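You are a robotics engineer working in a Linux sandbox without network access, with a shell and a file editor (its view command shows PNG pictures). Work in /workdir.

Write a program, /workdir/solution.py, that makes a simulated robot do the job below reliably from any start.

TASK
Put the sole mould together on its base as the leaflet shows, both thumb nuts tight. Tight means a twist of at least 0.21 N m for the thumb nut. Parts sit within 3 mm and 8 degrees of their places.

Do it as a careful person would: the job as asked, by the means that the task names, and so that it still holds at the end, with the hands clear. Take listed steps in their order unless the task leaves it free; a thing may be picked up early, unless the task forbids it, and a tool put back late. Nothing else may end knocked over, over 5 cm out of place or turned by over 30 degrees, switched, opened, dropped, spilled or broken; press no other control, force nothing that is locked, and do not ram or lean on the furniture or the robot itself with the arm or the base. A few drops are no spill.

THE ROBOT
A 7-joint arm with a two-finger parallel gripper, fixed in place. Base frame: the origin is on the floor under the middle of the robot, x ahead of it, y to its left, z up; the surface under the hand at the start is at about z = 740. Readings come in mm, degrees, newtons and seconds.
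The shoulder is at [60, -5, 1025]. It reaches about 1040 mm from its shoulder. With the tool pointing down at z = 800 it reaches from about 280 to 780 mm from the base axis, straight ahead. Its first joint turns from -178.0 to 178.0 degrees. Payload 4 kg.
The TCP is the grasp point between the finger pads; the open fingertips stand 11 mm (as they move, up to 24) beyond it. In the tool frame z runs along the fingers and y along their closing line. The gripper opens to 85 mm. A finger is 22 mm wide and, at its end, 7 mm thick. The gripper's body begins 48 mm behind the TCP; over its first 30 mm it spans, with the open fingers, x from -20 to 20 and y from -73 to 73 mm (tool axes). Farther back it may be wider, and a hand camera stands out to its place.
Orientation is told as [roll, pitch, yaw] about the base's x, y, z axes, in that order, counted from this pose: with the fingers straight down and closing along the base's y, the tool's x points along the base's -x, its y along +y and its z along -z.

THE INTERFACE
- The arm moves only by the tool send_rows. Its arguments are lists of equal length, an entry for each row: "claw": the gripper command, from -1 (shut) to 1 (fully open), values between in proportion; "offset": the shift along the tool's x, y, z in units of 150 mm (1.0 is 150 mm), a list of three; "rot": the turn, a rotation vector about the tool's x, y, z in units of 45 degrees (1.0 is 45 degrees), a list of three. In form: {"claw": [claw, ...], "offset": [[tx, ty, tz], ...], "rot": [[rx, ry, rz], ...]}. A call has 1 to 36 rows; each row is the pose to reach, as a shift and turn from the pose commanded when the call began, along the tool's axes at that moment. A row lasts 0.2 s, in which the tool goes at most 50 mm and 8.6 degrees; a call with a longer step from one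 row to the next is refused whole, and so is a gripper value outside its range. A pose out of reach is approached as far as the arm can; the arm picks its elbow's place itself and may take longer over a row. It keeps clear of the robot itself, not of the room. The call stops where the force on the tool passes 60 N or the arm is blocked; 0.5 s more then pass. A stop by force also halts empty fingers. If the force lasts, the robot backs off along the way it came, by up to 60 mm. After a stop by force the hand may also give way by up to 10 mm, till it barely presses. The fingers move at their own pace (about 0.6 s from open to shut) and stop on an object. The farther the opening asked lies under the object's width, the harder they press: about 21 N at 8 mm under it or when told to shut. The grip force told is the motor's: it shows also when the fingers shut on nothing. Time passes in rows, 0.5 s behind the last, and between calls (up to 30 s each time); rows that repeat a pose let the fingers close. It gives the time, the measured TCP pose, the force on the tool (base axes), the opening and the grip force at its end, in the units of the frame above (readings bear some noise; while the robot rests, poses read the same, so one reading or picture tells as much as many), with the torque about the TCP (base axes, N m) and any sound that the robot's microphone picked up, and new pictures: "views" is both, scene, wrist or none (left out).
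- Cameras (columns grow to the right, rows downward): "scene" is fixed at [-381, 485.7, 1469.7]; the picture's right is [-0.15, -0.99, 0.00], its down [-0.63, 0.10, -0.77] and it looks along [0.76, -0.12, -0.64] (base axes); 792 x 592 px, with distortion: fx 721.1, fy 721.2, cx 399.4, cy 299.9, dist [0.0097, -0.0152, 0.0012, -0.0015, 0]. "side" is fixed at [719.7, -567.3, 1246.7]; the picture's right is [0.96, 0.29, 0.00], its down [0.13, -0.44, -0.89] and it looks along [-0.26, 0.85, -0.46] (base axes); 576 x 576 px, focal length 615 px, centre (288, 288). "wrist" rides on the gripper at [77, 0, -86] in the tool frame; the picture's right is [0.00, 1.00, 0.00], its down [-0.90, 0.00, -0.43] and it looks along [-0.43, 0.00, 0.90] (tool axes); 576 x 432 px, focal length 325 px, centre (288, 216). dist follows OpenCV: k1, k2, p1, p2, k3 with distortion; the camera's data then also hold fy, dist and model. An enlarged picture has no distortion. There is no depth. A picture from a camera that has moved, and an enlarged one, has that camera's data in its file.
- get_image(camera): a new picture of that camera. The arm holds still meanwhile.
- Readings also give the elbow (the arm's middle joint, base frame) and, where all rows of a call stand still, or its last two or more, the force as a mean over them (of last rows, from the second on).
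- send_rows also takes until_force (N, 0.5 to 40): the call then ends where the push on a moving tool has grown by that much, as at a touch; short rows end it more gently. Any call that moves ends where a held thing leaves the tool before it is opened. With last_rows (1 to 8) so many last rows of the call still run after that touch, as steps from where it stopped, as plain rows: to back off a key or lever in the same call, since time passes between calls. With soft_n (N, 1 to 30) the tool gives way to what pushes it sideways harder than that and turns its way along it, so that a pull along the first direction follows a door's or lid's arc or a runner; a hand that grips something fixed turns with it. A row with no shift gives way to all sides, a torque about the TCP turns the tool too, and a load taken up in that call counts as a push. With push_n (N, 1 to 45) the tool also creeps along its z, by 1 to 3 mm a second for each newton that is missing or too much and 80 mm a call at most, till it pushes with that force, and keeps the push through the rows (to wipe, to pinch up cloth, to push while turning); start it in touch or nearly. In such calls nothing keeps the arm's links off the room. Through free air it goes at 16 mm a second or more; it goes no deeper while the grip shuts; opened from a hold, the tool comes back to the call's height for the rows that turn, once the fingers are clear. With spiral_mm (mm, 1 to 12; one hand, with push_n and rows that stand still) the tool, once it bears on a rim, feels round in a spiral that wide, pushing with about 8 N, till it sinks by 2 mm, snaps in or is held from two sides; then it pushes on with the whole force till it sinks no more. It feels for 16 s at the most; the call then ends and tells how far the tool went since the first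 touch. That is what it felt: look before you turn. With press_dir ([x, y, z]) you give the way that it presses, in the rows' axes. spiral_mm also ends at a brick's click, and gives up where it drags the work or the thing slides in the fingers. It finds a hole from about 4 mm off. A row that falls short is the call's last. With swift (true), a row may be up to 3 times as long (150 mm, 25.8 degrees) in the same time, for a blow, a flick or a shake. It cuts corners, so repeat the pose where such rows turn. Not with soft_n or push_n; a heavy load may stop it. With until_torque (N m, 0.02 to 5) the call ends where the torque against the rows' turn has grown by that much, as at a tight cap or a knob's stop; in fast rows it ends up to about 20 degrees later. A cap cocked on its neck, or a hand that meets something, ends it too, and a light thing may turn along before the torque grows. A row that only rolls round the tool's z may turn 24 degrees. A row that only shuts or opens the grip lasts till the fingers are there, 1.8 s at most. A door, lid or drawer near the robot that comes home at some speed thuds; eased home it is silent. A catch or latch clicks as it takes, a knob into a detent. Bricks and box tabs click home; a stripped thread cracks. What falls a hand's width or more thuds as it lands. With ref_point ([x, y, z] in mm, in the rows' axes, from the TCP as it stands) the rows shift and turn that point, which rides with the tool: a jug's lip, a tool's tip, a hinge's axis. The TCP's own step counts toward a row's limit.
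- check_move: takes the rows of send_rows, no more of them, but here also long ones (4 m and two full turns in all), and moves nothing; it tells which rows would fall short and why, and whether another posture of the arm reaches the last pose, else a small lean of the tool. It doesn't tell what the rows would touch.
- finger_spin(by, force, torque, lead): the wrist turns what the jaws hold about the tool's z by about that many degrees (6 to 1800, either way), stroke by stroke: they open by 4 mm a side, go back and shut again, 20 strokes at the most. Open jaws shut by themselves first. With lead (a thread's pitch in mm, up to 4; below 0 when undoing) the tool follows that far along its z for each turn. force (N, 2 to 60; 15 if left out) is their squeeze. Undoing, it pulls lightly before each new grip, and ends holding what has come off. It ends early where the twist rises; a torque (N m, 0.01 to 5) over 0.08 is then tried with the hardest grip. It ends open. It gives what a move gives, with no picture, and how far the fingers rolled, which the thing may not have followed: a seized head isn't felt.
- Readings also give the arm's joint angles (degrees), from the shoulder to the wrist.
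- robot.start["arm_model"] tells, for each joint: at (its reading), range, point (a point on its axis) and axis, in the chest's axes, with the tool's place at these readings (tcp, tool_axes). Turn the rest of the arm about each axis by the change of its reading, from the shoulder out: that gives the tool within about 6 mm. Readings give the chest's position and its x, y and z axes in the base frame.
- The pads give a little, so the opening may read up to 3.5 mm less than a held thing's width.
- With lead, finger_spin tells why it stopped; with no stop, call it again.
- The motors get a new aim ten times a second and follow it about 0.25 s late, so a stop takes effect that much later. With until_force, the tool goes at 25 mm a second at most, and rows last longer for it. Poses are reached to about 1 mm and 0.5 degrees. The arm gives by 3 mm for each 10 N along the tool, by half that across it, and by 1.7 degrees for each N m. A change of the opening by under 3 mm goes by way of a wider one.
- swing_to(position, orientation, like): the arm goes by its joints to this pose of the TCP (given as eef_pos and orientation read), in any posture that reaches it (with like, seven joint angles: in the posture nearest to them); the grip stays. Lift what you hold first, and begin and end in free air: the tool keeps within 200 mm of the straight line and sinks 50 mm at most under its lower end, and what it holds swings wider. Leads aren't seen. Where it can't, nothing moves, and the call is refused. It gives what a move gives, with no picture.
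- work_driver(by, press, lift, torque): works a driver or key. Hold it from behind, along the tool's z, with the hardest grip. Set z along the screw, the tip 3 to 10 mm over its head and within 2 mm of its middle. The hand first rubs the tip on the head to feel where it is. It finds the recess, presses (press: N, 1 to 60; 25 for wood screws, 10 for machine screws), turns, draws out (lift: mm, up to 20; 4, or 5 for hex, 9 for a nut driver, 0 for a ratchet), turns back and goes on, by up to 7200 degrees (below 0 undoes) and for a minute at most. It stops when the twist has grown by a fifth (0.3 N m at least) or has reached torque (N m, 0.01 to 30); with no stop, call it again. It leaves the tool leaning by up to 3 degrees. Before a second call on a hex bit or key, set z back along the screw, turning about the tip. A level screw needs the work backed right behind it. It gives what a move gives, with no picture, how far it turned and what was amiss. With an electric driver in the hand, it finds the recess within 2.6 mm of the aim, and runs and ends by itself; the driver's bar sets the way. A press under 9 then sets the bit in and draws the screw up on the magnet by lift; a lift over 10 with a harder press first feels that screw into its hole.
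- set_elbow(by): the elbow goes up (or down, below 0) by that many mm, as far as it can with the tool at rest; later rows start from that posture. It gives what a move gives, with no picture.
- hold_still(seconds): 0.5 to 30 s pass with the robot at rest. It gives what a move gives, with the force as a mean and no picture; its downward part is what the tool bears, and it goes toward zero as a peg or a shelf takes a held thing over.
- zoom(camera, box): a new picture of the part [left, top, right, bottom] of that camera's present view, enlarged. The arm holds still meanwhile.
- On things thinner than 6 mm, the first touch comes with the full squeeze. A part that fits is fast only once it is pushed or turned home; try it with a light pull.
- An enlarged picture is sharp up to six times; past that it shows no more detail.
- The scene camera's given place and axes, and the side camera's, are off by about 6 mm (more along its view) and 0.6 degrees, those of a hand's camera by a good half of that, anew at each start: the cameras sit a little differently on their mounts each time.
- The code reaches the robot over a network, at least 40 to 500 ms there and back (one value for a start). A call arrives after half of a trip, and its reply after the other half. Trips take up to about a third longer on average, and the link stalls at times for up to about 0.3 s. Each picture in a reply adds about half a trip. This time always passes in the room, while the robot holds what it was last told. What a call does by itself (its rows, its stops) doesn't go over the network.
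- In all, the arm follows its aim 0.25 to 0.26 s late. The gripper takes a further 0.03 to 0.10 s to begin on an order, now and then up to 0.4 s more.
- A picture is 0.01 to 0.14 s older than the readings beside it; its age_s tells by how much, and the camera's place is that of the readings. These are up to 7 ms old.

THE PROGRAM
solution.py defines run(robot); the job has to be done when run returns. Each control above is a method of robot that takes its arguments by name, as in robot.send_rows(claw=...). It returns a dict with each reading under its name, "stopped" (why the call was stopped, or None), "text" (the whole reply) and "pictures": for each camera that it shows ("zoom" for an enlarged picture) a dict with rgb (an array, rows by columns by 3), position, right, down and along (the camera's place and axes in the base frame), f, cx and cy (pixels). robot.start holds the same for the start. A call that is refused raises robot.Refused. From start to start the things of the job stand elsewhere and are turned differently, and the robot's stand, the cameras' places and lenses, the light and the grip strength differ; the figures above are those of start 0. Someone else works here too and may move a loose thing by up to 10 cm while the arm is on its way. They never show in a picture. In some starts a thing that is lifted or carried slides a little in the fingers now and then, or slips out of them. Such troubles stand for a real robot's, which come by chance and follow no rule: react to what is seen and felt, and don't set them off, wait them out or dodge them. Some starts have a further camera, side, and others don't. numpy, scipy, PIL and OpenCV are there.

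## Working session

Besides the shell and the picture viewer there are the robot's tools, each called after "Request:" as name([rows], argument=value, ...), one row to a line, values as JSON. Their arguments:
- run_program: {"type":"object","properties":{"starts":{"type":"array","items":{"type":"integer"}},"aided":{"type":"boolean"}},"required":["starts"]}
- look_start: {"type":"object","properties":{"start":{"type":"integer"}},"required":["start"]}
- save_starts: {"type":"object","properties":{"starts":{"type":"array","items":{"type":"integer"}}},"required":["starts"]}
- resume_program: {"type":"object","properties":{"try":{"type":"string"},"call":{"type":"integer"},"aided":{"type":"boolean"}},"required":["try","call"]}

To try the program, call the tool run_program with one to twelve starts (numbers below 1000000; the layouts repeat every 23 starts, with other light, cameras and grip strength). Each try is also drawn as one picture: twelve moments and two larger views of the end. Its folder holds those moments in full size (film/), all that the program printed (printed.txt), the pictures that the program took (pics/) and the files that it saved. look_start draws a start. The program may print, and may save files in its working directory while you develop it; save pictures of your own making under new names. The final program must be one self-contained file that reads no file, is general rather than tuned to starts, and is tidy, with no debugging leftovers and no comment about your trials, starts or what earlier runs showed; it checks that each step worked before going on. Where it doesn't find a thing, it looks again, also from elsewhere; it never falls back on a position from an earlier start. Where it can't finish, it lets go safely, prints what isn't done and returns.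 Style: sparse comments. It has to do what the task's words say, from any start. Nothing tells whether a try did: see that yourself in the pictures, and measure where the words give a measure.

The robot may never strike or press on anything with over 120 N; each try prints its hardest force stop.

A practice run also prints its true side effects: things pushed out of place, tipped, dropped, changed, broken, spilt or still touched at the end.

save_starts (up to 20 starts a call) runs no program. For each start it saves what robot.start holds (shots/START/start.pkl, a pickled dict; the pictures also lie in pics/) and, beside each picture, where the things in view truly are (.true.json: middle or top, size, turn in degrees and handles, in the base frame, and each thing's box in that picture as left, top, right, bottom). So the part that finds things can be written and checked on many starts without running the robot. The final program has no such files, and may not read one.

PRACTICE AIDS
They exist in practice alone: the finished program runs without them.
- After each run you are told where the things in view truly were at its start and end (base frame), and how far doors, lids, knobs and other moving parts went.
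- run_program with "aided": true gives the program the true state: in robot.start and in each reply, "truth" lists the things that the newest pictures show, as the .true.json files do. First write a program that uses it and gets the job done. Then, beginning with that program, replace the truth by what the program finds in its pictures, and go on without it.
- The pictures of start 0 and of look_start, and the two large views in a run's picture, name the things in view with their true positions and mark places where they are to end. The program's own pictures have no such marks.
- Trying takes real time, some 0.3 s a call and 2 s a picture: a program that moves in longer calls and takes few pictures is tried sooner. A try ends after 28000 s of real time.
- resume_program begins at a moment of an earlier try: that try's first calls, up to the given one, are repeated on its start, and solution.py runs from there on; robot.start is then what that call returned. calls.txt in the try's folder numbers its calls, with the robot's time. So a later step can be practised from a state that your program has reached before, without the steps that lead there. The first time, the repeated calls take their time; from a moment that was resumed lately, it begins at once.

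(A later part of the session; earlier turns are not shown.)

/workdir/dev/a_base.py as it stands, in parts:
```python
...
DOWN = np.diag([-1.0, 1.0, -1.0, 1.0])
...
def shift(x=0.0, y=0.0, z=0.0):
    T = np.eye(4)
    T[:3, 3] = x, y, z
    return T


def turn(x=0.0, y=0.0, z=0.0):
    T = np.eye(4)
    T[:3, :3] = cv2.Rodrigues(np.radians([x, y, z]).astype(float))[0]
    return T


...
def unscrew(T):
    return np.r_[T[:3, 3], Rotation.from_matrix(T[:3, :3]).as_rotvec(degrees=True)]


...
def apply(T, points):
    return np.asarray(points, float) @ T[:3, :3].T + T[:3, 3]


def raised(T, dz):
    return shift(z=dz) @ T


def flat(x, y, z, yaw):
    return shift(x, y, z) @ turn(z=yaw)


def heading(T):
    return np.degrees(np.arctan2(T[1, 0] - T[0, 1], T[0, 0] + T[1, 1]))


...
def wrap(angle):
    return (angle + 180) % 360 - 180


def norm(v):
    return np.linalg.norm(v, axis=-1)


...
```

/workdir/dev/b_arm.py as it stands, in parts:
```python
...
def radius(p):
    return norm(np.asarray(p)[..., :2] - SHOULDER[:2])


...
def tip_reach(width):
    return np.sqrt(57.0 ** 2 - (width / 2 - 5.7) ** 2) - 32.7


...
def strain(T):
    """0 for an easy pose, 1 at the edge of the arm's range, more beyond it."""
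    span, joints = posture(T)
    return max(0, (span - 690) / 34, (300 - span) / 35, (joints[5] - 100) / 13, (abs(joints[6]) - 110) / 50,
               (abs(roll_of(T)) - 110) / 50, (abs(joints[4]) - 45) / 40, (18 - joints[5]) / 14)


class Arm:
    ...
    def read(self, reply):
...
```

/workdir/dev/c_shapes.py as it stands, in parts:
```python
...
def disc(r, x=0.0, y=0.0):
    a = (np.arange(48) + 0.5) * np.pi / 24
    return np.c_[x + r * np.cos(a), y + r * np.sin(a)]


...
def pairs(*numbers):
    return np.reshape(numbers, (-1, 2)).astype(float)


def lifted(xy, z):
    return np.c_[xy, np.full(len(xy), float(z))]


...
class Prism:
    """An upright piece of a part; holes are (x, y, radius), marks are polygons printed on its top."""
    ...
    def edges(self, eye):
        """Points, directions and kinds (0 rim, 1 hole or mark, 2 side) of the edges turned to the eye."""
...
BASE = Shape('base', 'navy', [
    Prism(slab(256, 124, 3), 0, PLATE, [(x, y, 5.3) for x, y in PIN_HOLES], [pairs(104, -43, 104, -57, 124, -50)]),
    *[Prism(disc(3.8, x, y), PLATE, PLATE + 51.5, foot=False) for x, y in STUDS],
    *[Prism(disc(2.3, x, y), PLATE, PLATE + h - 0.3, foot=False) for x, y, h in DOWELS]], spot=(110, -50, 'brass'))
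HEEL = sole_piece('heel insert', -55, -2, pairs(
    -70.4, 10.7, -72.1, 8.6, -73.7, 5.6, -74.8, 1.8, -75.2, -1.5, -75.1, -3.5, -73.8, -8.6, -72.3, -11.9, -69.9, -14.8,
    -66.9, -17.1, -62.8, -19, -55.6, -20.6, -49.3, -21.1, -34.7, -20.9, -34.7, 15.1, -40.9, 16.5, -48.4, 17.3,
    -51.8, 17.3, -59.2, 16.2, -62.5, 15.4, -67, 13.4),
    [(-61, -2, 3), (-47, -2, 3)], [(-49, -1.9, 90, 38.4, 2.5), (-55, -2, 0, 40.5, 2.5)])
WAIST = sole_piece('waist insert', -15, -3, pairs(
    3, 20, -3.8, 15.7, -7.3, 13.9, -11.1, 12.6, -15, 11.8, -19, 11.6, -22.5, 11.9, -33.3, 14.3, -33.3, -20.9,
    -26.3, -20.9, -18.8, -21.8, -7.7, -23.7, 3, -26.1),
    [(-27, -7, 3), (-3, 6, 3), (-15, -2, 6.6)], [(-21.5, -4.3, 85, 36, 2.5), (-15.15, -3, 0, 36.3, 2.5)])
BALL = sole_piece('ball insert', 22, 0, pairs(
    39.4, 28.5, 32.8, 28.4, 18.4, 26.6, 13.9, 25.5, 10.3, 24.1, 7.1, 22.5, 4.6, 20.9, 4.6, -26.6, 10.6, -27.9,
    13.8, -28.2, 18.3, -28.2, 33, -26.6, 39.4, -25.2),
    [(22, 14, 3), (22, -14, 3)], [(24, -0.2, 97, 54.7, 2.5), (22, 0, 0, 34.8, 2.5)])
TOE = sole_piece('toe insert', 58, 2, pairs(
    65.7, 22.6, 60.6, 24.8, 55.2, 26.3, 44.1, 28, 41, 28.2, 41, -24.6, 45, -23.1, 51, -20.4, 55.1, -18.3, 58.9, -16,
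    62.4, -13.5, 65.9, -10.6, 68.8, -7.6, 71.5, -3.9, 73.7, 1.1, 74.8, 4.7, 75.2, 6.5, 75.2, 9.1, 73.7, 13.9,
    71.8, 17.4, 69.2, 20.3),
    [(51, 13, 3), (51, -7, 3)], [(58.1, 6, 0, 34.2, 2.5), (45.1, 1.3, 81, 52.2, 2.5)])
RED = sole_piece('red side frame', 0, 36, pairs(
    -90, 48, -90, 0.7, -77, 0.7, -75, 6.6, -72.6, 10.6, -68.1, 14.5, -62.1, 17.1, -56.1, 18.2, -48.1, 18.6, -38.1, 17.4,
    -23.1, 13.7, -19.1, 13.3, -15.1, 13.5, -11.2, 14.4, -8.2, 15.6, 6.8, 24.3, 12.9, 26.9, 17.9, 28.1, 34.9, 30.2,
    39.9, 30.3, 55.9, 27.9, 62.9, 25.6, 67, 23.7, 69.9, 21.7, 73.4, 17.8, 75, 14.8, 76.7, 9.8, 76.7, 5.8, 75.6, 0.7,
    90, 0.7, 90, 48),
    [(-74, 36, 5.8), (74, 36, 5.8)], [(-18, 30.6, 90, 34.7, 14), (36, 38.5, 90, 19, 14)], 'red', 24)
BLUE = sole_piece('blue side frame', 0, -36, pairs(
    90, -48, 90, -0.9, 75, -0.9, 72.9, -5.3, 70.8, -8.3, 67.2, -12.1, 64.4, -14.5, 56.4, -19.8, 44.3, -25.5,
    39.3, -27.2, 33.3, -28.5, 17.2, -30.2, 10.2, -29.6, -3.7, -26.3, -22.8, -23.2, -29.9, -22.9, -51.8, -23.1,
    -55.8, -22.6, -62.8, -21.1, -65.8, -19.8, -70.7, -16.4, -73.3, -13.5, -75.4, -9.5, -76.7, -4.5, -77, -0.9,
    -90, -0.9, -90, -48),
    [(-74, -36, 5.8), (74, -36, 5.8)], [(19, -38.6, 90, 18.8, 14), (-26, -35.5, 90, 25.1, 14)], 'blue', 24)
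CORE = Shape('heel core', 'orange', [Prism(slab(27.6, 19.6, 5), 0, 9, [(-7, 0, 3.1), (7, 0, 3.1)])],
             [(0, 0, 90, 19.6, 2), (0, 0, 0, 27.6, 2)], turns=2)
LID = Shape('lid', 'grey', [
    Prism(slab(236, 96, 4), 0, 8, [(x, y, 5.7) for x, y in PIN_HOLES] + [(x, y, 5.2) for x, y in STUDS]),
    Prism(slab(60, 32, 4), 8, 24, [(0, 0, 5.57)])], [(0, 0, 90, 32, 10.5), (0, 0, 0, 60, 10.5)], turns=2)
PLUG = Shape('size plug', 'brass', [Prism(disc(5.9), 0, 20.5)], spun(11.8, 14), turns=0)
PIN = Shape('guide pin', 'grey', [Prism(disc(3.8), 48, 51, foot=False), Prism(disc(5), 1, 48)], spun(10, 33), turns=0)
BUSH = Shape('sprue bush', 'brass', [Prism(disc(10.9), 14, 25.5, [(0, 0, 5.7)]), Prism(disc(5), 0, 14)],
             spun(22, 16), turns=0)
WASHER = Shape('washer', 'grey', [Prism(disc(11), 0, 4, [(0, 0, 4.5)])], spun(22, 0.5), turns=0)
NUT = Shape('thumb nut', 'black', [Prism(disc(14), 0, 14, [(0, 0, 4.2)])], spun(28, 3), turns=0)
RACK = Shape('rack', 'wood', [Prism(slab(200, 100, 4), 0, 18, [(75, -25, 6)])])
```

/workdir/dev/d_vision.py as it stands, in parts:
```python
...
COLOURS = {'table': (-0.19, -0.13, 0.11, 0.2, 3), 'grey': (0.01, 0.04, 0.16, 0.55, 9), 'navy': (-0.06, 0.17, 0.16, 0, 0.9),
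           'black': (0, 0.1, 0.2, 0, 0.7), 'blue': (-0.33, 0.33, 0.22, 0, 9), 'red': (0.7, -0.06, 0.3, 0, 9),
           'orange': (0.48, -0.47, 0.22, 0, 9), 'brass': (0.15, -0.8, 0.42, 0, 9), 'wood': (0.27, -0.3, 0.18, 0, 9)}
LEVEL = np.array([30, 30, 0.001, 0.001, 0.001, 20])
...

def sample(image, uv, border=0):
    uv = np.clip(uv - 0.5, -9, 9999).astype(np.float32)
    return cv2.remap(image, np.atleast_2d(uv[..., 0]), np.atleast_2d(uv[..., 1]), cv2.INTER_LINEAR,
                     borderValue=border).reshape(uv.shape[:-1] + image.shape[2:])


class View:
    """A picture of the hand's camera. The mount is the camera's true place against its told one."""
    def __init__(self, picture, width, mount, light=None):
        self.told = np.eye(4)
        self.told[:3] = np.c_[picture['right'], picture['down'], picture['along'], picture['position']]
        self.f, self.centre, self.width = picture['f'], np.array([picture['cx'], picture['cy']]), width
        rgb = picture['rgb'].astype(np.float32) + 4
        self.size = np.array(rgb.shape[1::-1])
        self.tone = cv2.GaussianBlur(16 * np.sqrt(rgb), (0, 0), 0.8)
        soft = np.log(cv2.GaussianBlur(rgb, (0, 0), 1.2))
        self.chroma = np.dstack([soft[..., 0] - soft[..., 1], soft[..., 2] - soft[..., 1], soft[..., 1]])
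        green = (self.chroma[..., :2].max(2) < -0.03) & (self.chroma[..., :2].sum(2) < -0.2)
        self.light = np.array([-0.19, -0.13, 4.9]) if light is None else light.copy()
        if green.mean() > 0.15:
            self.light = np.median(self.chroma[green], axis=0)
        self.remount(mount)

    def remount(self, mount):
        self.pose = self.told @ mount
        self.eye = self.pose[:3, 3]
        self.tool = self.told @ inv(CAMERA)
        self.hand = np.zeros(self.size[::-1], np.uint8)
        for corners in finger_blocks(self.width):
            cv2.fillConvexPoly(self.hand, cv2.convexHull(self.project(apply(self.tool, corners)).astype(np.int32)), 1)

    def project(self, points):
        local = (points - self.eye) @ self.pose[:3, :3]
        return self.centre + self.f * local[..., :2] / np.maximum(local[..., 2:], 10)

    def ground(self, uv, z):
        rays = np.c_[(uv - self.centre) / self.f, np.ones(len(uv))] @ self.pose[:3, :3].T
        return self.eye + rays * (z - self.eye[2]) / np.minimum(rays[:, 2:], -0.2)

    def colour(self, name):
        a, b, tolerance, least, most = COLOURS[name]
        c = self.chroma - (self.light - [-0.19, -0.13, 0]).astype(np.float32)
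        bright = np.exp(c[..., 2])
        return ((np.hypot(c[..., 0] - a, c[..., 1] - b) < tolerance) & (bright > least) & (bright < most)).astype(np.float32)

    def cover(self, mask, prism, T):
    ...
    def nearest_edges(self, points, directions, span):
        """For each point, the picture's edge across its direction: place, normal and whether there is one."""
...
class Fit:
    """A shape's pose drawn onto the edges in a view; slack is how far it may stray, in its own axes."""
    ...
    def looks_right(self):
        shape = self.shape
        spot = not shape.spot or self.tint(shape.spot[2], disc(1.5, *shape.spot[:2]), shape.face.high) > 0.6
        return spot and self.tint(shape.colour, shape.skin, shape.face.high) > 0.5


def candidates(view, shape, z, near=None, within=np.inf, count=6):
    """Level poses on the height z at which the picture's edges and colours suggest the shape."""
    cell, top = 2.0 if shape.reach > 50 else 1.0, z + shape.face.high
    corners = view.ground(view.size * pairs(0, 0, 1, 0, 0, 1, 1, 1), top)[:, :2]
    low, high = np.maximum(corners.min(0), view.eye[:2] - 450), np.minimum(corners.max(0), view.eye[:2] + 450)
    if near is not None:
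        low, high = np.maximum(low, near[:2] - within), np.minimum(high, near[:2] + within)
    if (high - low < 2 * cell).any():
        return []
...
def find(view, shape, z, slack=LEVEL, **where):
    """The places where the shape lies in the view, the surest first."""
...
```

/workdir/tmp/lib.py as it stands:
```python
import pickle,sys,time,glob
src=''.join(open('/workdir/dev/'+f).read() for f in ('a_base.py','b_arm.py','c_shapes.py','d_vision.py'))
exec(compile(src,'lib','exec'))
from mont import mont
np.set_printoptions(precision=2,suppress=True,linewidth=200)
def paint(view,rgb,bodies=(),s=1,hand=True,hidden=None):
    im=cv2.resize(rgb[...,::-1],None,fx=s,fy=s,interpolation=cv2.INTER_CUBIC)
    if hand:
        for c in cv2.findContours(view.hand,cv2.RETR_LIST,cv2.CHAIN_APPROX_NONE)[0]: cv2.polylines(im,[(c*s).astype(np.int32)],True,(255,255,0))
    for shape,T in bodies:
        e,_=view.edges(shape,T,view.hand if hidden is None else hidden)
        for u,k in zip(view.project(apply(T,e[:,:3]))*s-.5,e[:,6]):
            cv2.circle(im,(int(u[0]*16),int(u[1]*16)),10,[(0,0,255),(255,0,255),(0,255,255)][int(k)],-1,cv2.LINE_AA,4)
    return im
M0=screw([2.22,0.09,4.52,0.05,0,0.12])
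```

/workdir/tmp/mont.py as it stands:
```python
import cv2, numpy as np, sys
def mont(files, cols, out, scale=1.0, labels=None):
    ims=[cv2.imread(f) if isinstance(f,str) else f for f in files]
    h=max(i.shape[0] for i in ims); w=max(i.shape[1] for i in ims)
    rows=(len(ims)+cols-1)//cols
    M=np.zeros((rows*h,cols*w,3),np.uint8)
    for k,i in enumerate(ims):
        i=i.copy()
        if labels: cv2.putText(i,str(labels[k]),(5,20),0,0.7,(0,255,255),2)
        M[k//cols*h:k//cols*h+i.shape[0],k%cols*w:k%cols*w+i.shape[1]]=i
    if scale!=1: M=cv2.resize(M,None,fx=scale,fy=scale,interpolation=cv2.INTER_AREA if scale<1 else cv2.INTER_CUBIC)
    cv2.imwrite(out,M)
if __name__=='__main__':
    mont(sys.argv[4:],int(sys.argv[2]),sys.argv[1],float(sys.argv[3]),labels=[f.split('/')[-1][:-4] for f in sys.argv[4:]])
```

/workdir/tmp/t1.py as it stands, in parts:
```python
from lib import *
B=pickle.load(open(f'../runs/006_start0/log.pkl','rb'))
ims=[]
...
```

View /workdir/tmp/a.png

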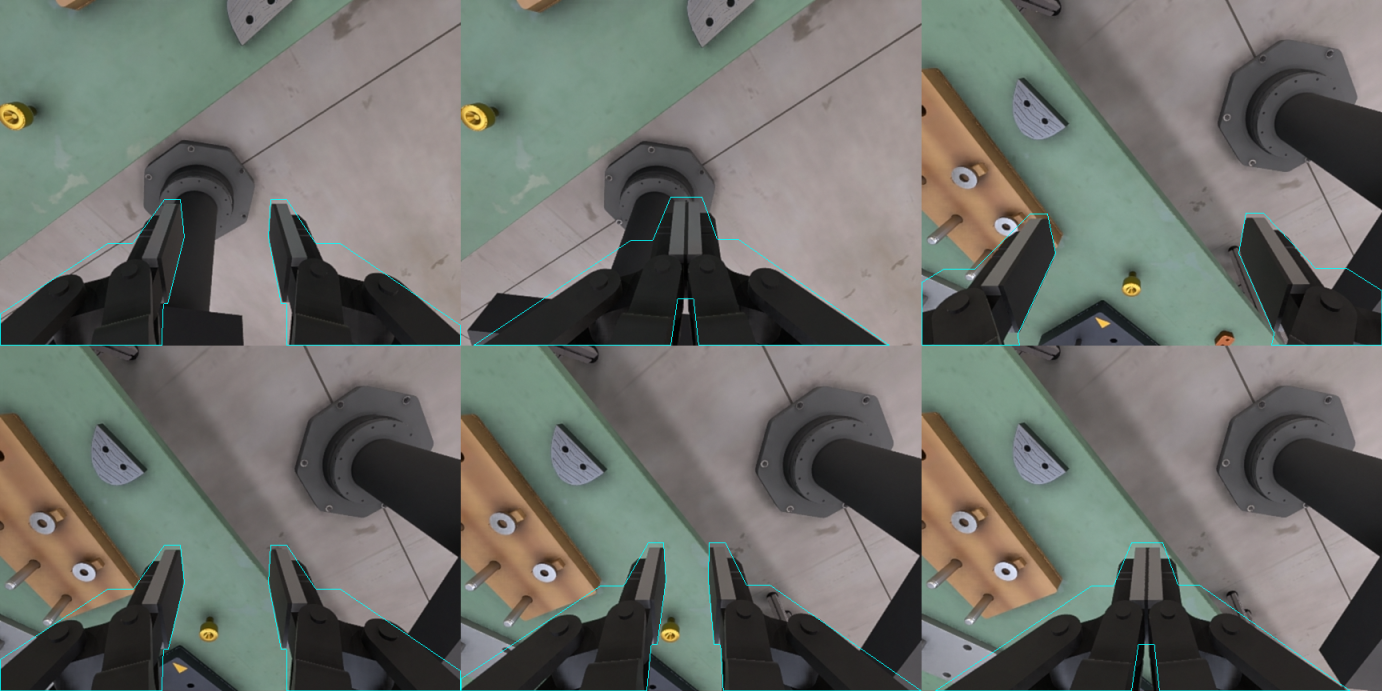

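```bash
cd /workdir/tmp; cat > t2.py <<'E'
from lib import *
SH={'mould base':[BASE],'heel insert':[HEEL],'waist insert':[WAIST],'ball insert':[BALL],'toe insert':[TOE],'heel core':[CORE],'size plug':[PLUG],'guide pin':[PIN],'side frame':[RED,BLUE],'mould lid':[LID],'sprue bush':[BUSH],'washer':[WASHER]}
ALL=[BASE,RACK,LID,RED,BLUE,HEEL,WAIST,BALL,TOE,CORE,PLUG,BUSH,NUT,WASHER,PIN]
for name in sys.argv[1:]:
    L=pickle.load(open(f'../runs/{name}/log.pkl','rb'))
    truth={(o['name'],*o['centre']):o for l in L for o in l['truth'] or []}
    ims=[];t0=time.time();out={}
    for i,l in enumerate(L):
        v=View(l['pic'],l['w'],M0 if name.endswith('t0') and '10' not in name else np.eye(4)); B=[]
        for s in ALL:
            z={WASHER:767,PIN:744}.get(s,740)
            for f in find(v,s,z,slack=[30,30,5 if s.reach>50 else .001,.001,.001,20]):
                B.append((s,f.pose))
                c=apply(f.pose,[0,{RED:-12,BLUE:12}.get(s,0),0])
                T=[o for o in truth.values() if s in SH[o['name']]]
                o=min(T,key=lambda o:norm(c[:2]-o['centre'][:2])) if T else None
                d=norm(c[:2]-o['centre'][:2]) if o else 0; a=wrap((heading(f.pose)-o['yaw'])*s.turns) if o else 0
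                out.setdefault(s.name,[]).append(f"{'' if d<12 and abs(a)<12 else 'X' if d>=12 else 'R'}{f.quality:.2f}" +(f'({c[0]:.0f},{c[1]:.0f})' if not o or d>=12 else ''))
        ims.append(paint(v,l['pic']['rgb'],B,hand=False))
    print(name,round(time.time()-t0,1))
    for s in ALL: print('  ',s.name,*out.get(s.name,['NONE']))
    mont(ims,3,'a.png')
E
python3 t2.py 009_start2 008_start0
```

```text
009_start2 94.6
   base 0.89
   rack 0.85(482,205) 0.64(479,208) 0.79(479,208) 0.64(514,173) 0.61(479,208)
   lid 0.96
   red side frame 0.88 0.77
   blue side frame 0.79 0.86
   heel insert 0.66
   waist insert 0.63 0.93
   ball insert 0.98 R0.66 0.84 R0.58
   toe insert 0.66 0.77
   heel core 0.62 0.58
   size plug X0.73(647,130) 0.97 X0.76(291,664) 0.95 0.62
   sprue bush 0.74
   thumb nut 0.77(-7,551) 0.86(-6,550) 0.78(244,674) 0.63(242,674)
   washer X0.95(468,184) 0.76 1.00 X1.00(468,184)
   guide pin 0.67 X0.67(371,36) 0.67 X0.57(412,-7) 0.71 0.70 0.67 X0.56(92,327) X0.67(545,570) X0.61(479,645) 0.61
008_start0 80.9
   base 0.79
   rack 0.79(676,30) 0.65(676,29) 0.94(676,29) 0.88(676,29) 0.69(670,38)
   lid 0.97 0.90
   red side frame 0.69
   blue side frame 0.84 0.63
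   heel insert 0.77 0.79
   waist insert 0.78
   ball insert 0.73 R0.58
   toe insert 0.56 0.63
   heel core 0.76 0.72 0.58
   size plug X1.00(493,133) X0.89(496,127) 1.00
   sprue bush 0.72 0.82
   thumb nut 0.59(126,448) 0.84(128,449) 0.69(117,580) 0.79(118,578)
   washer X1.00(662,8) 0.89 X1.00(661,7) 0.87
   guide pin 0.66
```

```bash
cd /workdir/tmp; python3 -m cProfile -s tottime t2.py 008_start0 | grep -A22 'function calls' | cut -c1-150; python3 -c "import cv2;print(cv2.getNumThreads())"; env | grep -i thread
```

```text
         3677648 function calls (3661432 primitive calls) in 87.664 seconds

   Ordered by: internal time

   ncalls  tottime  percall  cumtime  percall filename:lineno(function)
      105   35.734    0.340   75.472    0.719 lib:514(candidates)
    10739   17.912    0.002   22.274    0.002 lib:549(response)
    70190    5.728    0.000    5.728    0.000 {method 'reduce' of 'numpy.ufunc' objects}
    39918    3.636    0.000    3.636    0.000 lib:415(project)
      353    2.582    0.007    2.632    0.007 lib:423(colour)
     4622    2.210    0.000    2.210    0.000 {remap}
   132047    1.050    0.000    1.050    0.000 {built-in method numpy.array}
    39622    0.890    0.000    0.890    0.000 {Rodrigues}
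    29525    0.832    0.000    1.121    0.000 _index_tricks_impl.py:344(__getitem__)
     7261    0.807    0.000    0.807    0.000 _methods.py:98(_clip)
     1106    0.795    0.001    0.795    0.001 {GaussianBlur}
     1302    0.786    0.001    0.786    0.001 {dilate}
   115128    0.719    0.000    0.719    0.000 {method 'astype' of 'numpy.ndarray' objects}
     4622    0.713    0.000    4.142    0.001 lib:383(sample)
    16761    0.654    0.000    3.799    0.000 _methods.py:117(_mean)
    39883    0.640    0.000    0.665    0.000 lib:41(apply)
     5376    0.595    0.000    0.595    0.000 {method 'argsort' of 'numpy.ndarray' objects}
    16115    0.592    0.000    1.838    0.000 lib:545(cells)
2
```

```bash
cd /workdir/dev; python3 - <<'E'
s=open('d_vision.py').read()
i=s.index('def candidates(')
s=s[:i]+'''def plan_view(view, low, high, cell, z):
    """A grid on the height z, and where its points are in the picture."""
    grid = np.dstack(np.meshgrid(*(np.arange(a, b + cell, cell) for a, b in zip(low, high)), [z]))
    return grid[..., :2], view.project(grid)


def likely_places(view, shape, z, cell, near, within):
    """Groups of places that have the shape's colour and, in a wide search, the table or the rack round them."""
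    top = z + shape.face.high
    corners = view.ground(view.size * pairs(0, 0, 1, 0, 0, 1, 1, 1), top)[:, :2]
    low, high = np.maximum(corners.min(0), view.eye[:2] - 450), np.minimum(corners.max(0), view.eye[:2] + 450)
    xy, uv = plan_view(view, low, high, 2 * cell, top)
    window = (2 * int(min(shape.reach * 0.3, 15) / cell) + 1,) * 2
    likely = cv2.blur(sample(view.colour(shape.colour), uv), window) > 0.3
    if near is not None:
        likely &= norm(xy - near[:2]) < within
    if within > 30 and likely.any():
        ring = view.project(lifted(disc(shape.reach + 12)[::3], 0) + lifted(xy[likely], top)[:, None])
        clear = view.colour('table') + view.colour('wood') + view.hand * np.float32(0.4)
        likely[likely] = sample(clear, ring[:30000], 0.4).mean(1).repeat(1)[:likely.sum()] > 0.45
    count, groups = cv2.connectedComponents(cv2.dilate(likely.astype(np.uint8), np.ones((3, 3))))
    return [xy[groups == k] for k in range(1, count)]


def matches(view, shape, z, cell, places):
    """The level poses at these places that agree best with the picture's edges and colours."""
    top, margin = z + shape.face.high, cell * (int(shape.reach / cell) + 4)
    low = places.min(0) - margin
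    xy, uv = plan_view(view, low, places.max(0) + margin, cell, top)
    stride = np.array([1, xy.shape[1]])
    at = np.round((places - low) / cell).astype(int) @ stride
    seen = 1 - sample(view.hidden().astype(np.float32), uv, 1)
    skin = np.maximum(sample(view.colour(shape.colour), uv), 0.5 * (1 - seen)).ravel()
    tone = sample(cv2.GaussianBlur(view.tone, (0, 0), max(0.3, 0.4 * cell * view.f / (view.eye[2] - top))), uv)
    gx, gy = (cv2.Sobel(tone, cv2.CV_32F, k, 1 - k) / 8 for k in (1, 0))
    xx, xy, yy = (gx * gx).sum(2), (gx * gy).sum(2), (gy * gy).sum(2)
    angle, strength, square = np.arctan2(2 * xy, xx - yy) / 2, np.sqrt(xx + yy), np.ones((3, 3))
    strength = (strength > 0.75 * cv2.dilate(strength, square)) * np.clip((strength - 2) / 6, 0, 1) * cv2.erode(seen, square)
    answers = [cv2.dilate(strength * cv2.pow(np.cos(angle - k * np.pi / 12), 12), square) for k in range(12)]
    answers = np.array([np.maximum(cv2.GaussianBlur(a, (3, 3), 0), 0.4 * (1 - seen)).ravel() for a in answers])

    def cells(xy, yaw):
        return np.round(xy @ turn(z=yaw)[:2, :2].T / cell).astype(int) @ stride

    def response(lines, yaw, spots):
        xy, normals = (np.vstack(part) for part in zip(*lines))
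        xy, normals = xy[::1 + len(xy) // 40], normals[::1 + len(xy) // 40]
        bins = np.round(np.arctan2(normals[:, 1], normals[:, 0]) * 12 / np.pi + yaw / 15).astype(int) % 12
        return answers[bins, spots[:, None] + cells(xy, yaw)].mean(1)

    scored = []
    for yaw in np.arange(0, 360 / shape.turns, min(12, 130 * cell / shape.reach)) if shape.turns else [0.0]:
        tint = skin[at[:, None] + cells(shape.skin[::1 + len(shape.skin) // 20], yaw)].mean(1)
        keep = np.flatnonzero(tint > 0.55)
        score = response([shape.face.rim], yaw, at[keep])
        if shape.face.inner:
            score = 0.6 * score + 0.4 * response(shape.face.inner, yaw, at[keep])
        score *= 0.6 + 0.4 * tint[keep]
        scored += [(score[i], *places[keep[i]], yaw) for i in np.argsort(-score)[:20] if score[i] > 0.4]
    best = []
    for score, x, y, yaw in sorted(scored, reverse=True):
        if len(best) < 4 and all(np.hypot(x - a, y - b) > 5 * cell or abs(wrap((yaw - c) * shape.turns)) > 30
                                 for _, a, b, c in best):
            best.append((score, x, y, yaw))
    return [flat(x, y, z, yaw) for score, x, y, yaw in best if score > 0.75 * best[0][0]]


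def find(view, shape, z, slack=LEVEL, near=None, within=np.inf):
    """The fits of the shape standing on the height z, the surest first."""
    cell, hidden = 2.0 if shape.reach > 50 else 1.0, view.hidden()
    guesses = [T for places in likely_places(view, shape, z, cell, near, within) for T in matches(view, shape, z, cell, places)]
    fits = [Fit(view, shape, T, slack, hidden) for T in guesses]
    return sorted((f for f in fits if f.quality > 0.55 and f.seen > 0.5 and f.looks_right()), key=lambda f: -f.quality)


'''
s=s.replace("likely[likely] = sample(clear, ring[:30000], 0.4).mean(1).repeat(1)[:likely.sum()] > 0.45","likely[likely] = sample(clear, ring, 0.4).mean(1) > 0.45")
s=s.replace('''def sample(image, uv, border=0):
    uv = np.clip(uv - 0.5, -9, 9999).astype(np.float32)
    return cv2.remap(image, np.atleast_2d(uv[..., 0]), np.atleast_2d(uv[..., 1]), cv2.INTER_LINEAR,
                     borderValue=border).reshape(uv.shape[:-1] + image.shape[2:])
''','''def sample(image, uv, border=0):
    count = uv.size // 2
    places = np.resize(np.clip(uv - 0.5, -9, 9999).astype(np.float32), (count // 256 + 1, 256, 2))
    values = cv2.remap(image, places, None, cv2.INTER_LINEAR, borderValue=border)
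    return values.reshape(-1, *image.shape[2:])[:count].reshape(uv.shape[:-1] + image.shape[2:])
''')
s=s.replace('''        a, b, tolerance, least, most = COLOURS[name]
        c = self.chroma - (self.light - [-0.19, -0.13, 0]).astype(np.float32)
        bright = np.exp(c[..., 2])
        return ((np.hypot(c[..., 0] - a, c[..., 1] - b) < tolerance) & (bright > least) & (bright < most)).astype(np.float32)
''','''        if name not in self.masks:
            a, b, tolerance, least, most = COLOURS[name]
            c = self.chroma - (self.light - [*COLOURS['table'][:2], 0]).astype(np.float32)
            near, bright = np.hypot(c[..., 0] - a, c[..., 1] - b) < tolerance, np.exp(c[..., 2])
            self.masks[name] = near & (bright > least) & (bright < most)
        return (self.masks[name] & (self.hand == 0)).astype(np.float32)
''')
s=s.replace('''        self.remount(mount)

''','''        self.masks = {}
        self.remount(mount)

''',1)
open('d_vision.py','w').write(s)
E
cd ../tmp;  python3 -m cProfile -s tottime t2.py 008_start0 | head -32 | cut -c1-150
```

```text
008_start0 35.2
   base 0.79
   rack 0.79(676,30) 0.65(676,29) 0.94(676,29) 0.88(676,29)
   lid 0.97 0.90
   red side frame 0.69
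   blue side frame 0.84 0.63
   heel insert 0.77 0.79
   waist insert 0.78
   ball insert 0.73 R0.58
   toe insert 0.56 0.63
   heel core 0.76
   size plug X1.00(493,133) X0.89(496,127) 1.00
   sprue bush 0.72 0.82
   thumb nut 0.59(126,448) 0.84(128,449) 0.69(117,580) 0.79(118,578)
   washer X1.00(662,8) 0.89 X1.00(661,7) 0.87
   guide pin 0.66
         5451173 function calls (5434957 primitive calls) in 36.577 seconds

   Ordered by: internal time

   ncalls  tottime  percall  cumtime  percall filename:lineno(function)
    41900    7.141    0.000   13.903    0.000 lib:562(response)
      385    3.607    0.009   25.124    0.065 lib:542(matches)
    22571    3.101    0.000    3.101    0.000 lib:417(project)
    95102    2.735    0.000    2.735    0.000 {method 'reduce' of 'numpy.ufunc' objects}
    76112    1.340    0.000    1.340    0.000 {Rodrigues}
    62888    1.308    0.000    4.324    0.000 lib:559(cells)
    63366    1.043    0.000    3.140    0.000 _methods.py:117(_mean)
     5019    1.014    0.000    1.014    0.000 {GaussianBlur}
     3660    0.862    0.000    0.862    0.000 {remap}
    76112    0.783    0.000    2.855    0.000 lib:23(turn)
      105    0.663    0.006    3.847    0.037 lib:524(likely_places)
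```

```bash
cd /workdir/dev; python3 - <<'E'
s=open('d_vision.py').read()
s=s.replace('''        keep = np.flatnonzero(tint > 0.55)
''','''        keep = np.flatnonzero(tint > 0.6)
        if not len(keep):
            continue
''')
s=s.replace("window) > 0.3\n","window) > (0.6 if len(shape.skin) > 150 else 0.3)\n")
open('d_vision.py','w').write(s)
E
cd ../tmp; cat > t3.py <<'E'
from lib import *
A=pickle.load(open(f'../runs/004_start0/log.pkl','rb'))
ims=[]
for i,s in [(0,TOE),(21,CORE),(23,HEEL),(25,BALL),(32,WAIST),(14,BUSH),(44,PLUG),(39,NUT),(7,WASHER),(2,PIN),(27,RED),(34,BLUE),(9,LID),(16,BASE),(2,RACK)]:
    l=A[i]; v=View(l['pic'],l['w'],M0); t0=time.time()
    F=find(v,s,{WASHER:767,PIN:744}.get(s,740))
    print(s.name,len(s.skin),round(time.time()-t0,2),[(round(f.quality,2),*unscrew(f.pose)[[0,1,5]].round(1).tolist()) for f in F])
    if not F: continue
    f=F[0]
    g=Fit(v,s,f.pose,[30,30,5,.001,.001,20]); print('    z',g.pose[2,3].round(2),round(g.quality,2))
    c=v.project(apply(f.pose,[0,0,s.height/2])); h=int(max(40,s.reach*v.f/norm(v.eye-f.pose[:3,3])*1.25)); k=190/h
    im=paint(v,l['pic']['rgb'],[(s,f.pose)],k,False); im=cv2.copyMakeBorder(im,200,200,200,200,0); x,y=(c*k+200).astype(int)
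    ims.append(im[y-190:y+190,x-190:x+190])
mont(ims,4,'a.png')
E
python3 t3.py
```

```text
toe insert 41 0.27 [(0.98, 608.6, -53.9, 49.2)]
    z 739.99 0.98
heel core 55 0.06 [(1.0, 345.2, 232.8, 76.1)]
    z 740.46 1.0
heel insert 51 0.53 [(0.99, 589.6, 478.4, -132.4)]
    z 740.47 0.98
ball insert 41 0.37 [(0.99, 471.0, 512.1, -175.2), (0.65, 470.9, 512.5, 4.7)]
    z 740.53 0.99
waist insert 35 0.42 [(0.99, 208.1, 363.8, -139.0)]
    z 739.59 0.99
sprue bush 44 0.08 [(0.97, 492.9, 130.2, -0.0)]
    z 737.89 0.94
size plug 69 0.07 [(0.65, 114.0, 650.2, 0.0)]
    z 731.74 0.89
thumb nut 76 0.14 [(0.94, 116.0, 580.1, 0.0), (0.85, 127.5, 448.0, 0.0)]
    z 742.44 0.95
washer 60 0.19 [(1.0, 661.8, 7.2, -0.0), (1.0, 627.9, 56.9, -0.0)]
    z 770.08 1.0
guide pin 29 0.25 [(0.68, 654.9, 105.3, 0.0), (0.62, 739.2, -18.3, -0.0), (0.56, 682.9, 64.2, -0.0)]
    z 743.61 0.68
red side frame 80 0.15 [(1.0, 375.4, 680.0, -80.2)]
    z 740.02 1.0
blue side frame 75 0.15 [(0.93, 242.2, 498.1, 112.4)]
    z 739.65 0.9
lid 197 0.24 [(0.94, 780.2, 205.5, 150.6)]
    z 739.98 0.94
base 227 0.54 [(0.84, 472.8, 313.2, -42.0)]
    z 740.22 0.84
rack 229 0.32 [(0.63, 677.1, 28.5, -56.0)]
    z 742.17 1.0
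```

View /workdir/tmp/a.png

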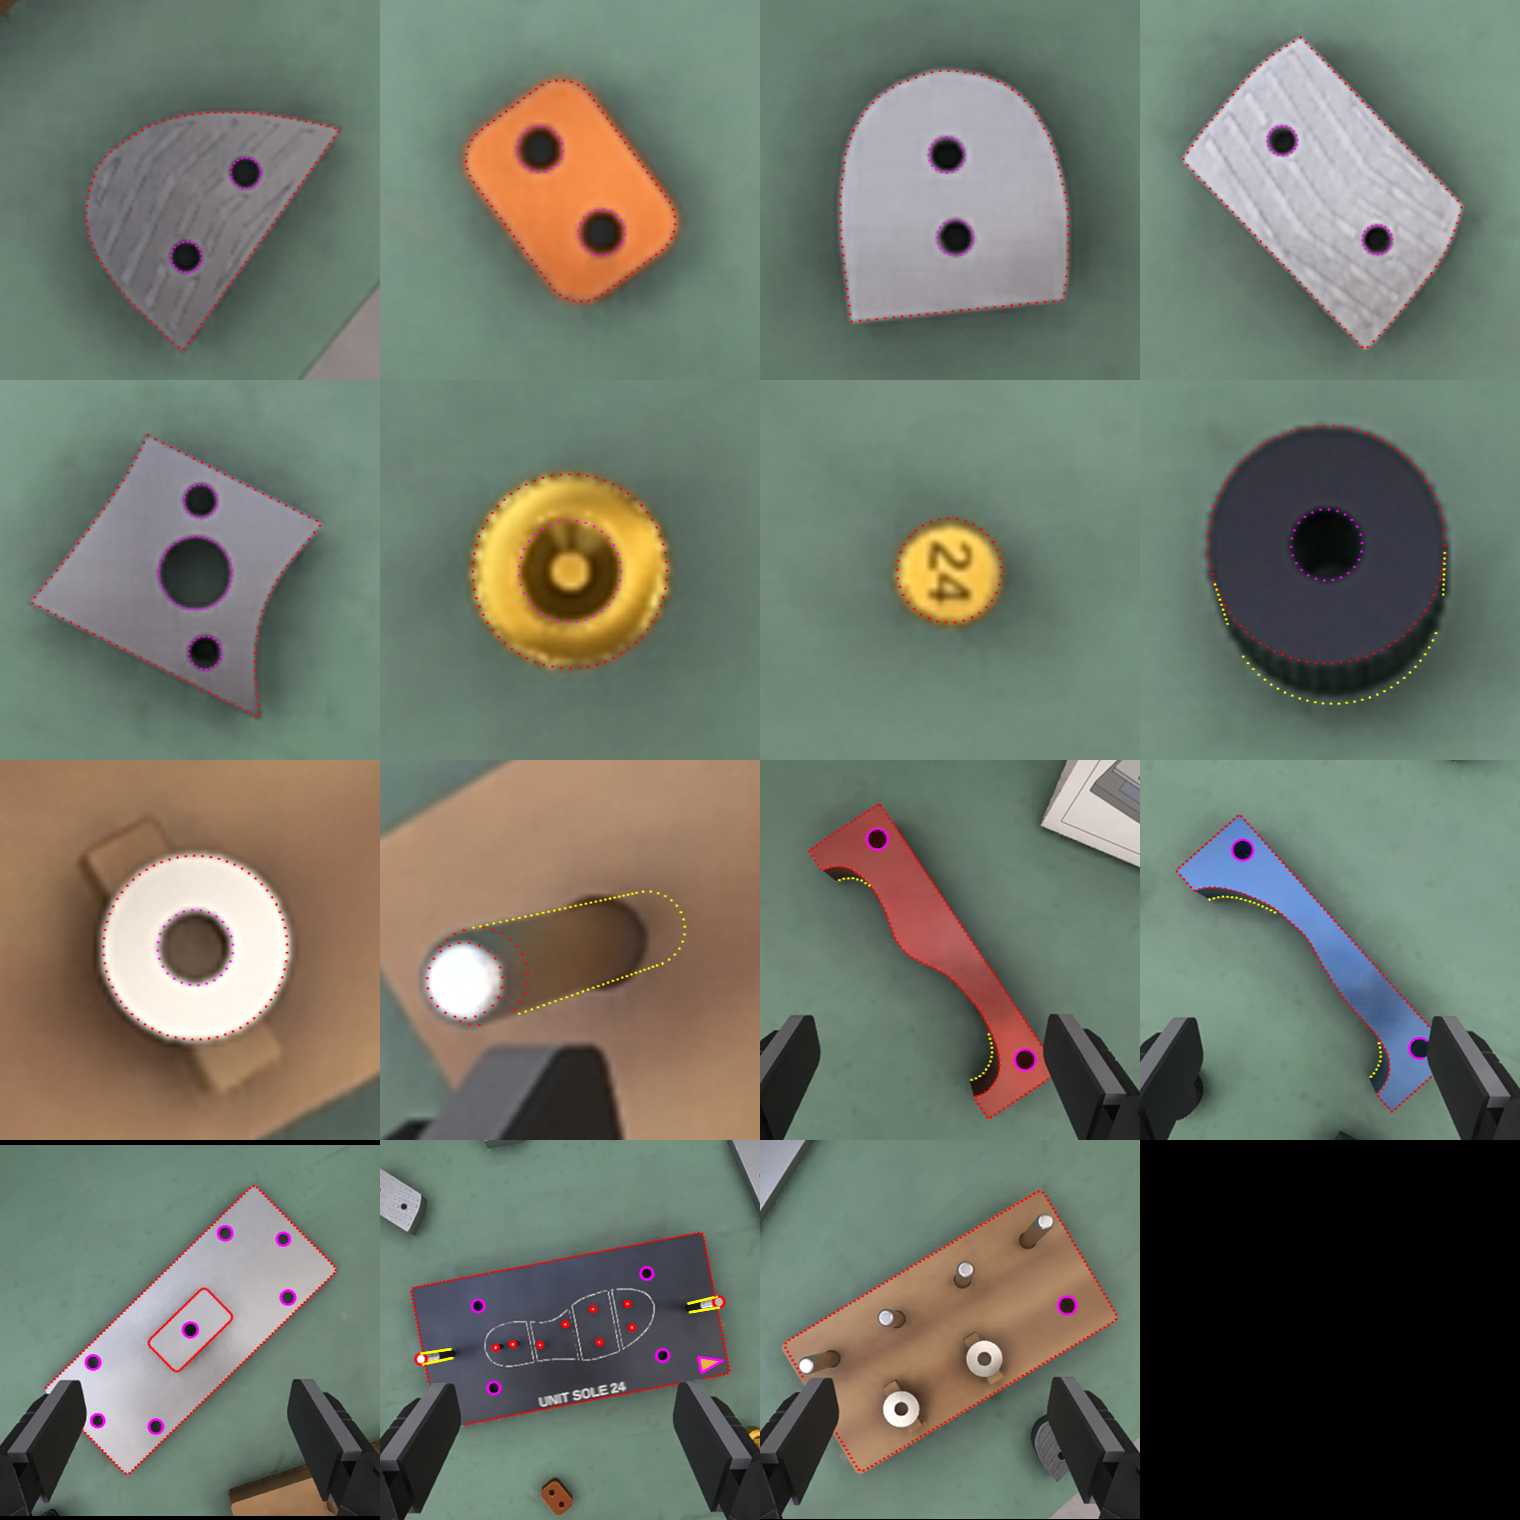

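```bash
cd /workdir/tmp; cat > t4.py <<'E'
from lib import *
A=pickle.load(open(f'../runs/004_start0/log.pkl','rb'));B=pickle.load(open(f'../runs/006_start0/log.pkl','rb'))
def go(name,L,make,p0,z):
    V=[View(l['pic'],l['w'],M0) for l in L]; p=np.array(p0,float)
    for span in (25,15,10,6,4):
        C=[]
        for v in V:
            s=make(p[2:]); T=shift(p[0],p[1],z); e,_=v.edges(s,T,v.hand*0)
            if len(e)<10: continue
            m,n,f=v.nearest_edges(apply(T,e[:,:3]),e[:,3:6],span)
            # numeric derivative of the points by nearest matching
            D=[]
            for k in range(2,len(p)):
                q=p.copy(); q[k]+=.01; e2,_=v.edges(make(q[2:]),T,v.hand*0)
                j=norm(e[:,None,:3]-e2[None,:,:3]).argmin(1); d=(e2[j,:3]-e[:,:3])/.01; d[norm(d)>3]=0; D.append(d)
            C.append((v,e[:,:3],np.array(D),m,n,f))
        def res(u): return np.concatenate([((v.project(P+np.tensordot(u[2:]-p[2:],D,1)+[u[0],u[1],z])-m)*n).sum(1)[f] for v,P,D,m,n,f in C]+[(u-p0)*.3])
        o=least_squares(res,p,loss='cauchy',f_scale=span/5); p=o.x
    print(name,p,np.median(abs(o.fun)).round(2))
    return [paint(v,l['pic']['rgb'],[(make(p[2:]),shift(p[0],p[1],z))],1,False) for v,l in zip(V,L)][-2:]
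class S:
    def __init__(s,*p): s.prisms=p
ims=go('nut',[B[13],B[15],B[17]],lambda p:S(Prism(disc(p[0]),0,p[1],[(0,0,p[2])])),[127.5,448,14,12,4.2],740)
ims+=go('plug',[A[45],B[12],B[14],B[16]],lambda p:S(Prism(disc(p[0]),p[3],p[1],foot=False),Prism(disc(p[2]),0.5,p[3])),[114,650.2,5,21,6,20],740)
ims+=go('bush',[A[15],B[6],B[10]],lambda p:S(Prism(disc(p[0]),p[3],p[1],[(0,0,p[2])]),Prism(disc(p[4]),0,p[3])),[492.9,130.2,10.9,25.5,5.7,14,5],740)
ims+=go('pin',[B[5],B[9]],lambda p:S(Prism(disc(p[0]),48,p[1],foot=False),Prism(disc(p[2]),16,48,foot=False)),[682.9,64.5,3.2,51,5],744)
ims+=go('washer',[A[8],B[4],B[8]],lambda p:S(Prism(disc(p[0]),p[3],p[1],[(0,0,p[2])])),[627.9,56.9,11,4,4.5,0],767)
mont(ims,4,'a.png',.7)
E
python3 t4.py
```

```text
nut [127.5 448.   14.   12.    4.2] 0.0
plug [113.91 649.85   5.66  20.86   5.84  21.08] 0.82
bush [493.   129.96  10.8   25.91   5.69  15.22   4.69] 1.32
pin [683.18  64.45   3.78  50.04   4.97] 0.32
washer [627.55  56.64  11.03   4.37   4.4    0.39] 0.28
```

View /workdir/tmp/a.png

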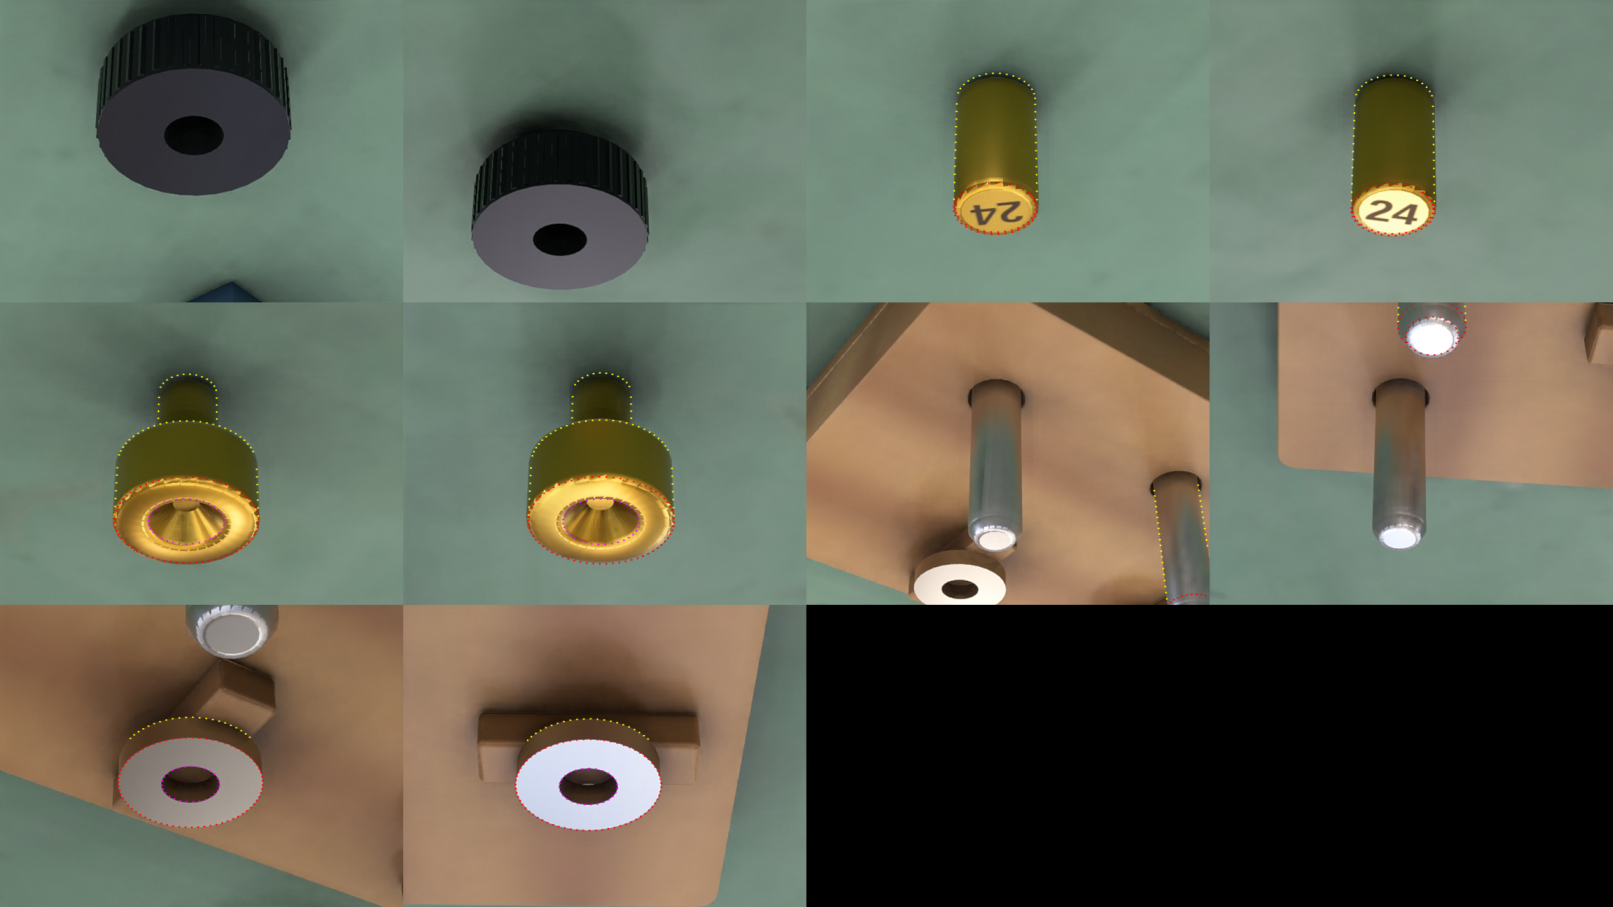

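```bash
cd /workdir/tmp; sed -i 's/\[127.5,448,14,12,4.2\]/[116,580,14,12,4.2]/; s/\[682.9,64.5,3.2,51,5\]/[654.9,105.5,3.2,51,5]/' t4.py; python3 t4.py; cat > k2.py <<'E'
from lib import *
import json
# reach study
def grips(shape):
    for x,y,d,w,tip in shape.grips:
        for flip in (0,180):
            for tilt in (0,8,16,24,32,-8,-16):
                t=np.radians(tilt)
                yield tilt, shift(x,y,tip+tip_reach(w)*np.cos(t)+11*abs(np.sin(t)))@turn(z=d+90+flip)@DOWN@turn(y=tilt)@shift(x=0)
SH={'heel insert':HEEL,'waist insert':WAIST,'ball insert':BALL,'toe insert':TOE,'heel core':CORE,'size plug':PLUG,'guide pin':PIN,'mould lid':LID,'sprue bush':BUSH,'washer':WASHER}
for n in range(20):
    T={}
    for f in glob.glob(f'../shots/{n}/pics/*.true.json'):
        d=json.load(open(f)); d=d if isinstance(d,list) else d.get('things',d)
        for o in d: T[(o['name'],*o['centre'])]=o
    T=list(T.values()); b=[o for o in T if o['name']=='mould base'][0]; Bp=flat(*b['centre'][:2],760,b['yaw']); out=[]; k=0
    for o in T:
        if o['name']=='mould base': continue
        if o['name']=='side frame':
            s=[RED,BLUE][k]; k+=1; P=flat(*o['centre'][:2],740,o['yaw'])@shift(y=12 if s is RED else -12)
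        else: s=SH[o['name']]; P=flat(*o['centre'][:2],o['foot_top_z'][0],o['yaw'])
        seat=Bp@getattr(s,'seat',shift(z=30)); spins=range(0,360,360//s.turns) if s.turns else range(0,360,30)
        best=min((max(strain(P@G),strain(raised(P@G,60)),min(max(strain(seat@turn(z=a)@G),strain(raised(seat@turn(z=a)@G,60))) for a in spins),.9)+abs(t)/1e3,t) for t,G in grips(s))
        pk=min((max(strain(P@G),strain(raised(P@G,60)),.9)+abs(t)/1e3,t) for t,G in grips(s))
        if best[0]>1.03 or best[1]: out.append(f"{s.name[:4]}:{best[1]}"+(f"!{best[0]:.1f}/{pk[0]:.1f}" if best[0]>1.03 else ''))
    print(n,int(radius(Bp[:3,3])),*out)
E
python3 k2.py
```

```text
nut [116.43 578.98  14.07  16.06   4.29] 0.67
plug [113.91 649.85   5.66  20.86   5.84  21.08] 0.82
bush [493.   129.96  10.8   25.91   5.69  15.22   4.69] 1.32
pin [655.09 105.86   3.71  50.93   4.98] 0.3
washer [627.55  56.64  11.03   4.37   4.4    0.39] 0.28
0 518 blue:-8 lid:-16
1 684 red :-8 blue:24!4.0/4.0 lid:16
2 629 blue:-8
3 632 heel:-16 size:-16 lid:-16
4 515 guid:-8 lid:32!1.1/0.9
5 547 guid:-8 lid:32 spru:-8
6 619 wais:8 blue:32 lid:16
7 586 guid:-8 guid:-16 lid:32 spru:-8
8 609 size:-8 guid:-8 blue:24 lid:24
9 573 blue:16
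10 565 toe :16 guid:-8 lid:-16
11 601 heel:-8 lid:8
12 576 ball:-16 blue:24 lid:8
13 634 size:-8 blue:32!2.4/2.2 lid:8
14 513
15 608 toe :24 heel:8 blue:32 lid:16
16 539 toe :-8 lid:24
17 529 blue:8 lid:16
18 652 lid:16
19 689 ball:-8!2.5/0.9 toe :8 heel:-8 red :0!1.7/0.9 blue:24 lid:16
```

```bash
cd /workdir/tmp; sed -i 's/s=\[RED,BLUE\]\[k\]/s=[BLUE,RED][k]/' k2.py; sed -i "s|/{pk\[0\]:.1f}\"|/{pk[0]:.1f} r{radius(P[:3,3]):.0f} a{wrap(heading(P)-azimuth(P[:3,3])):.0f}\"|; s/if best\[0\]>1.03 or best\[1\]:/if best[0]>1.03 or abs(best[1])>20:/" k2.py; python3 k2.py
```

```text
0 518
1 684 red :-8!3.3/3.3 r798 a95
2 629
3 632
4 515 lid:32!1.1/0.9 r837 a-119
5 547 lid:32
6 619 red :32
7 586 lid:32
8 609 red :24 lid:24
9 573
10 565
11 601
12 576 red :24
13 634 red :-16!1.6/1.5 r758 a104
14 513
15 608 toe :24 red :32!1.5/1.5 r771 a-107
16 539 lid:24
17 529
18 652
19 689 ball:-8!2.5/0.9 r812 a172 blue:-16!2.0/0.9 r778 a166 red :32
```

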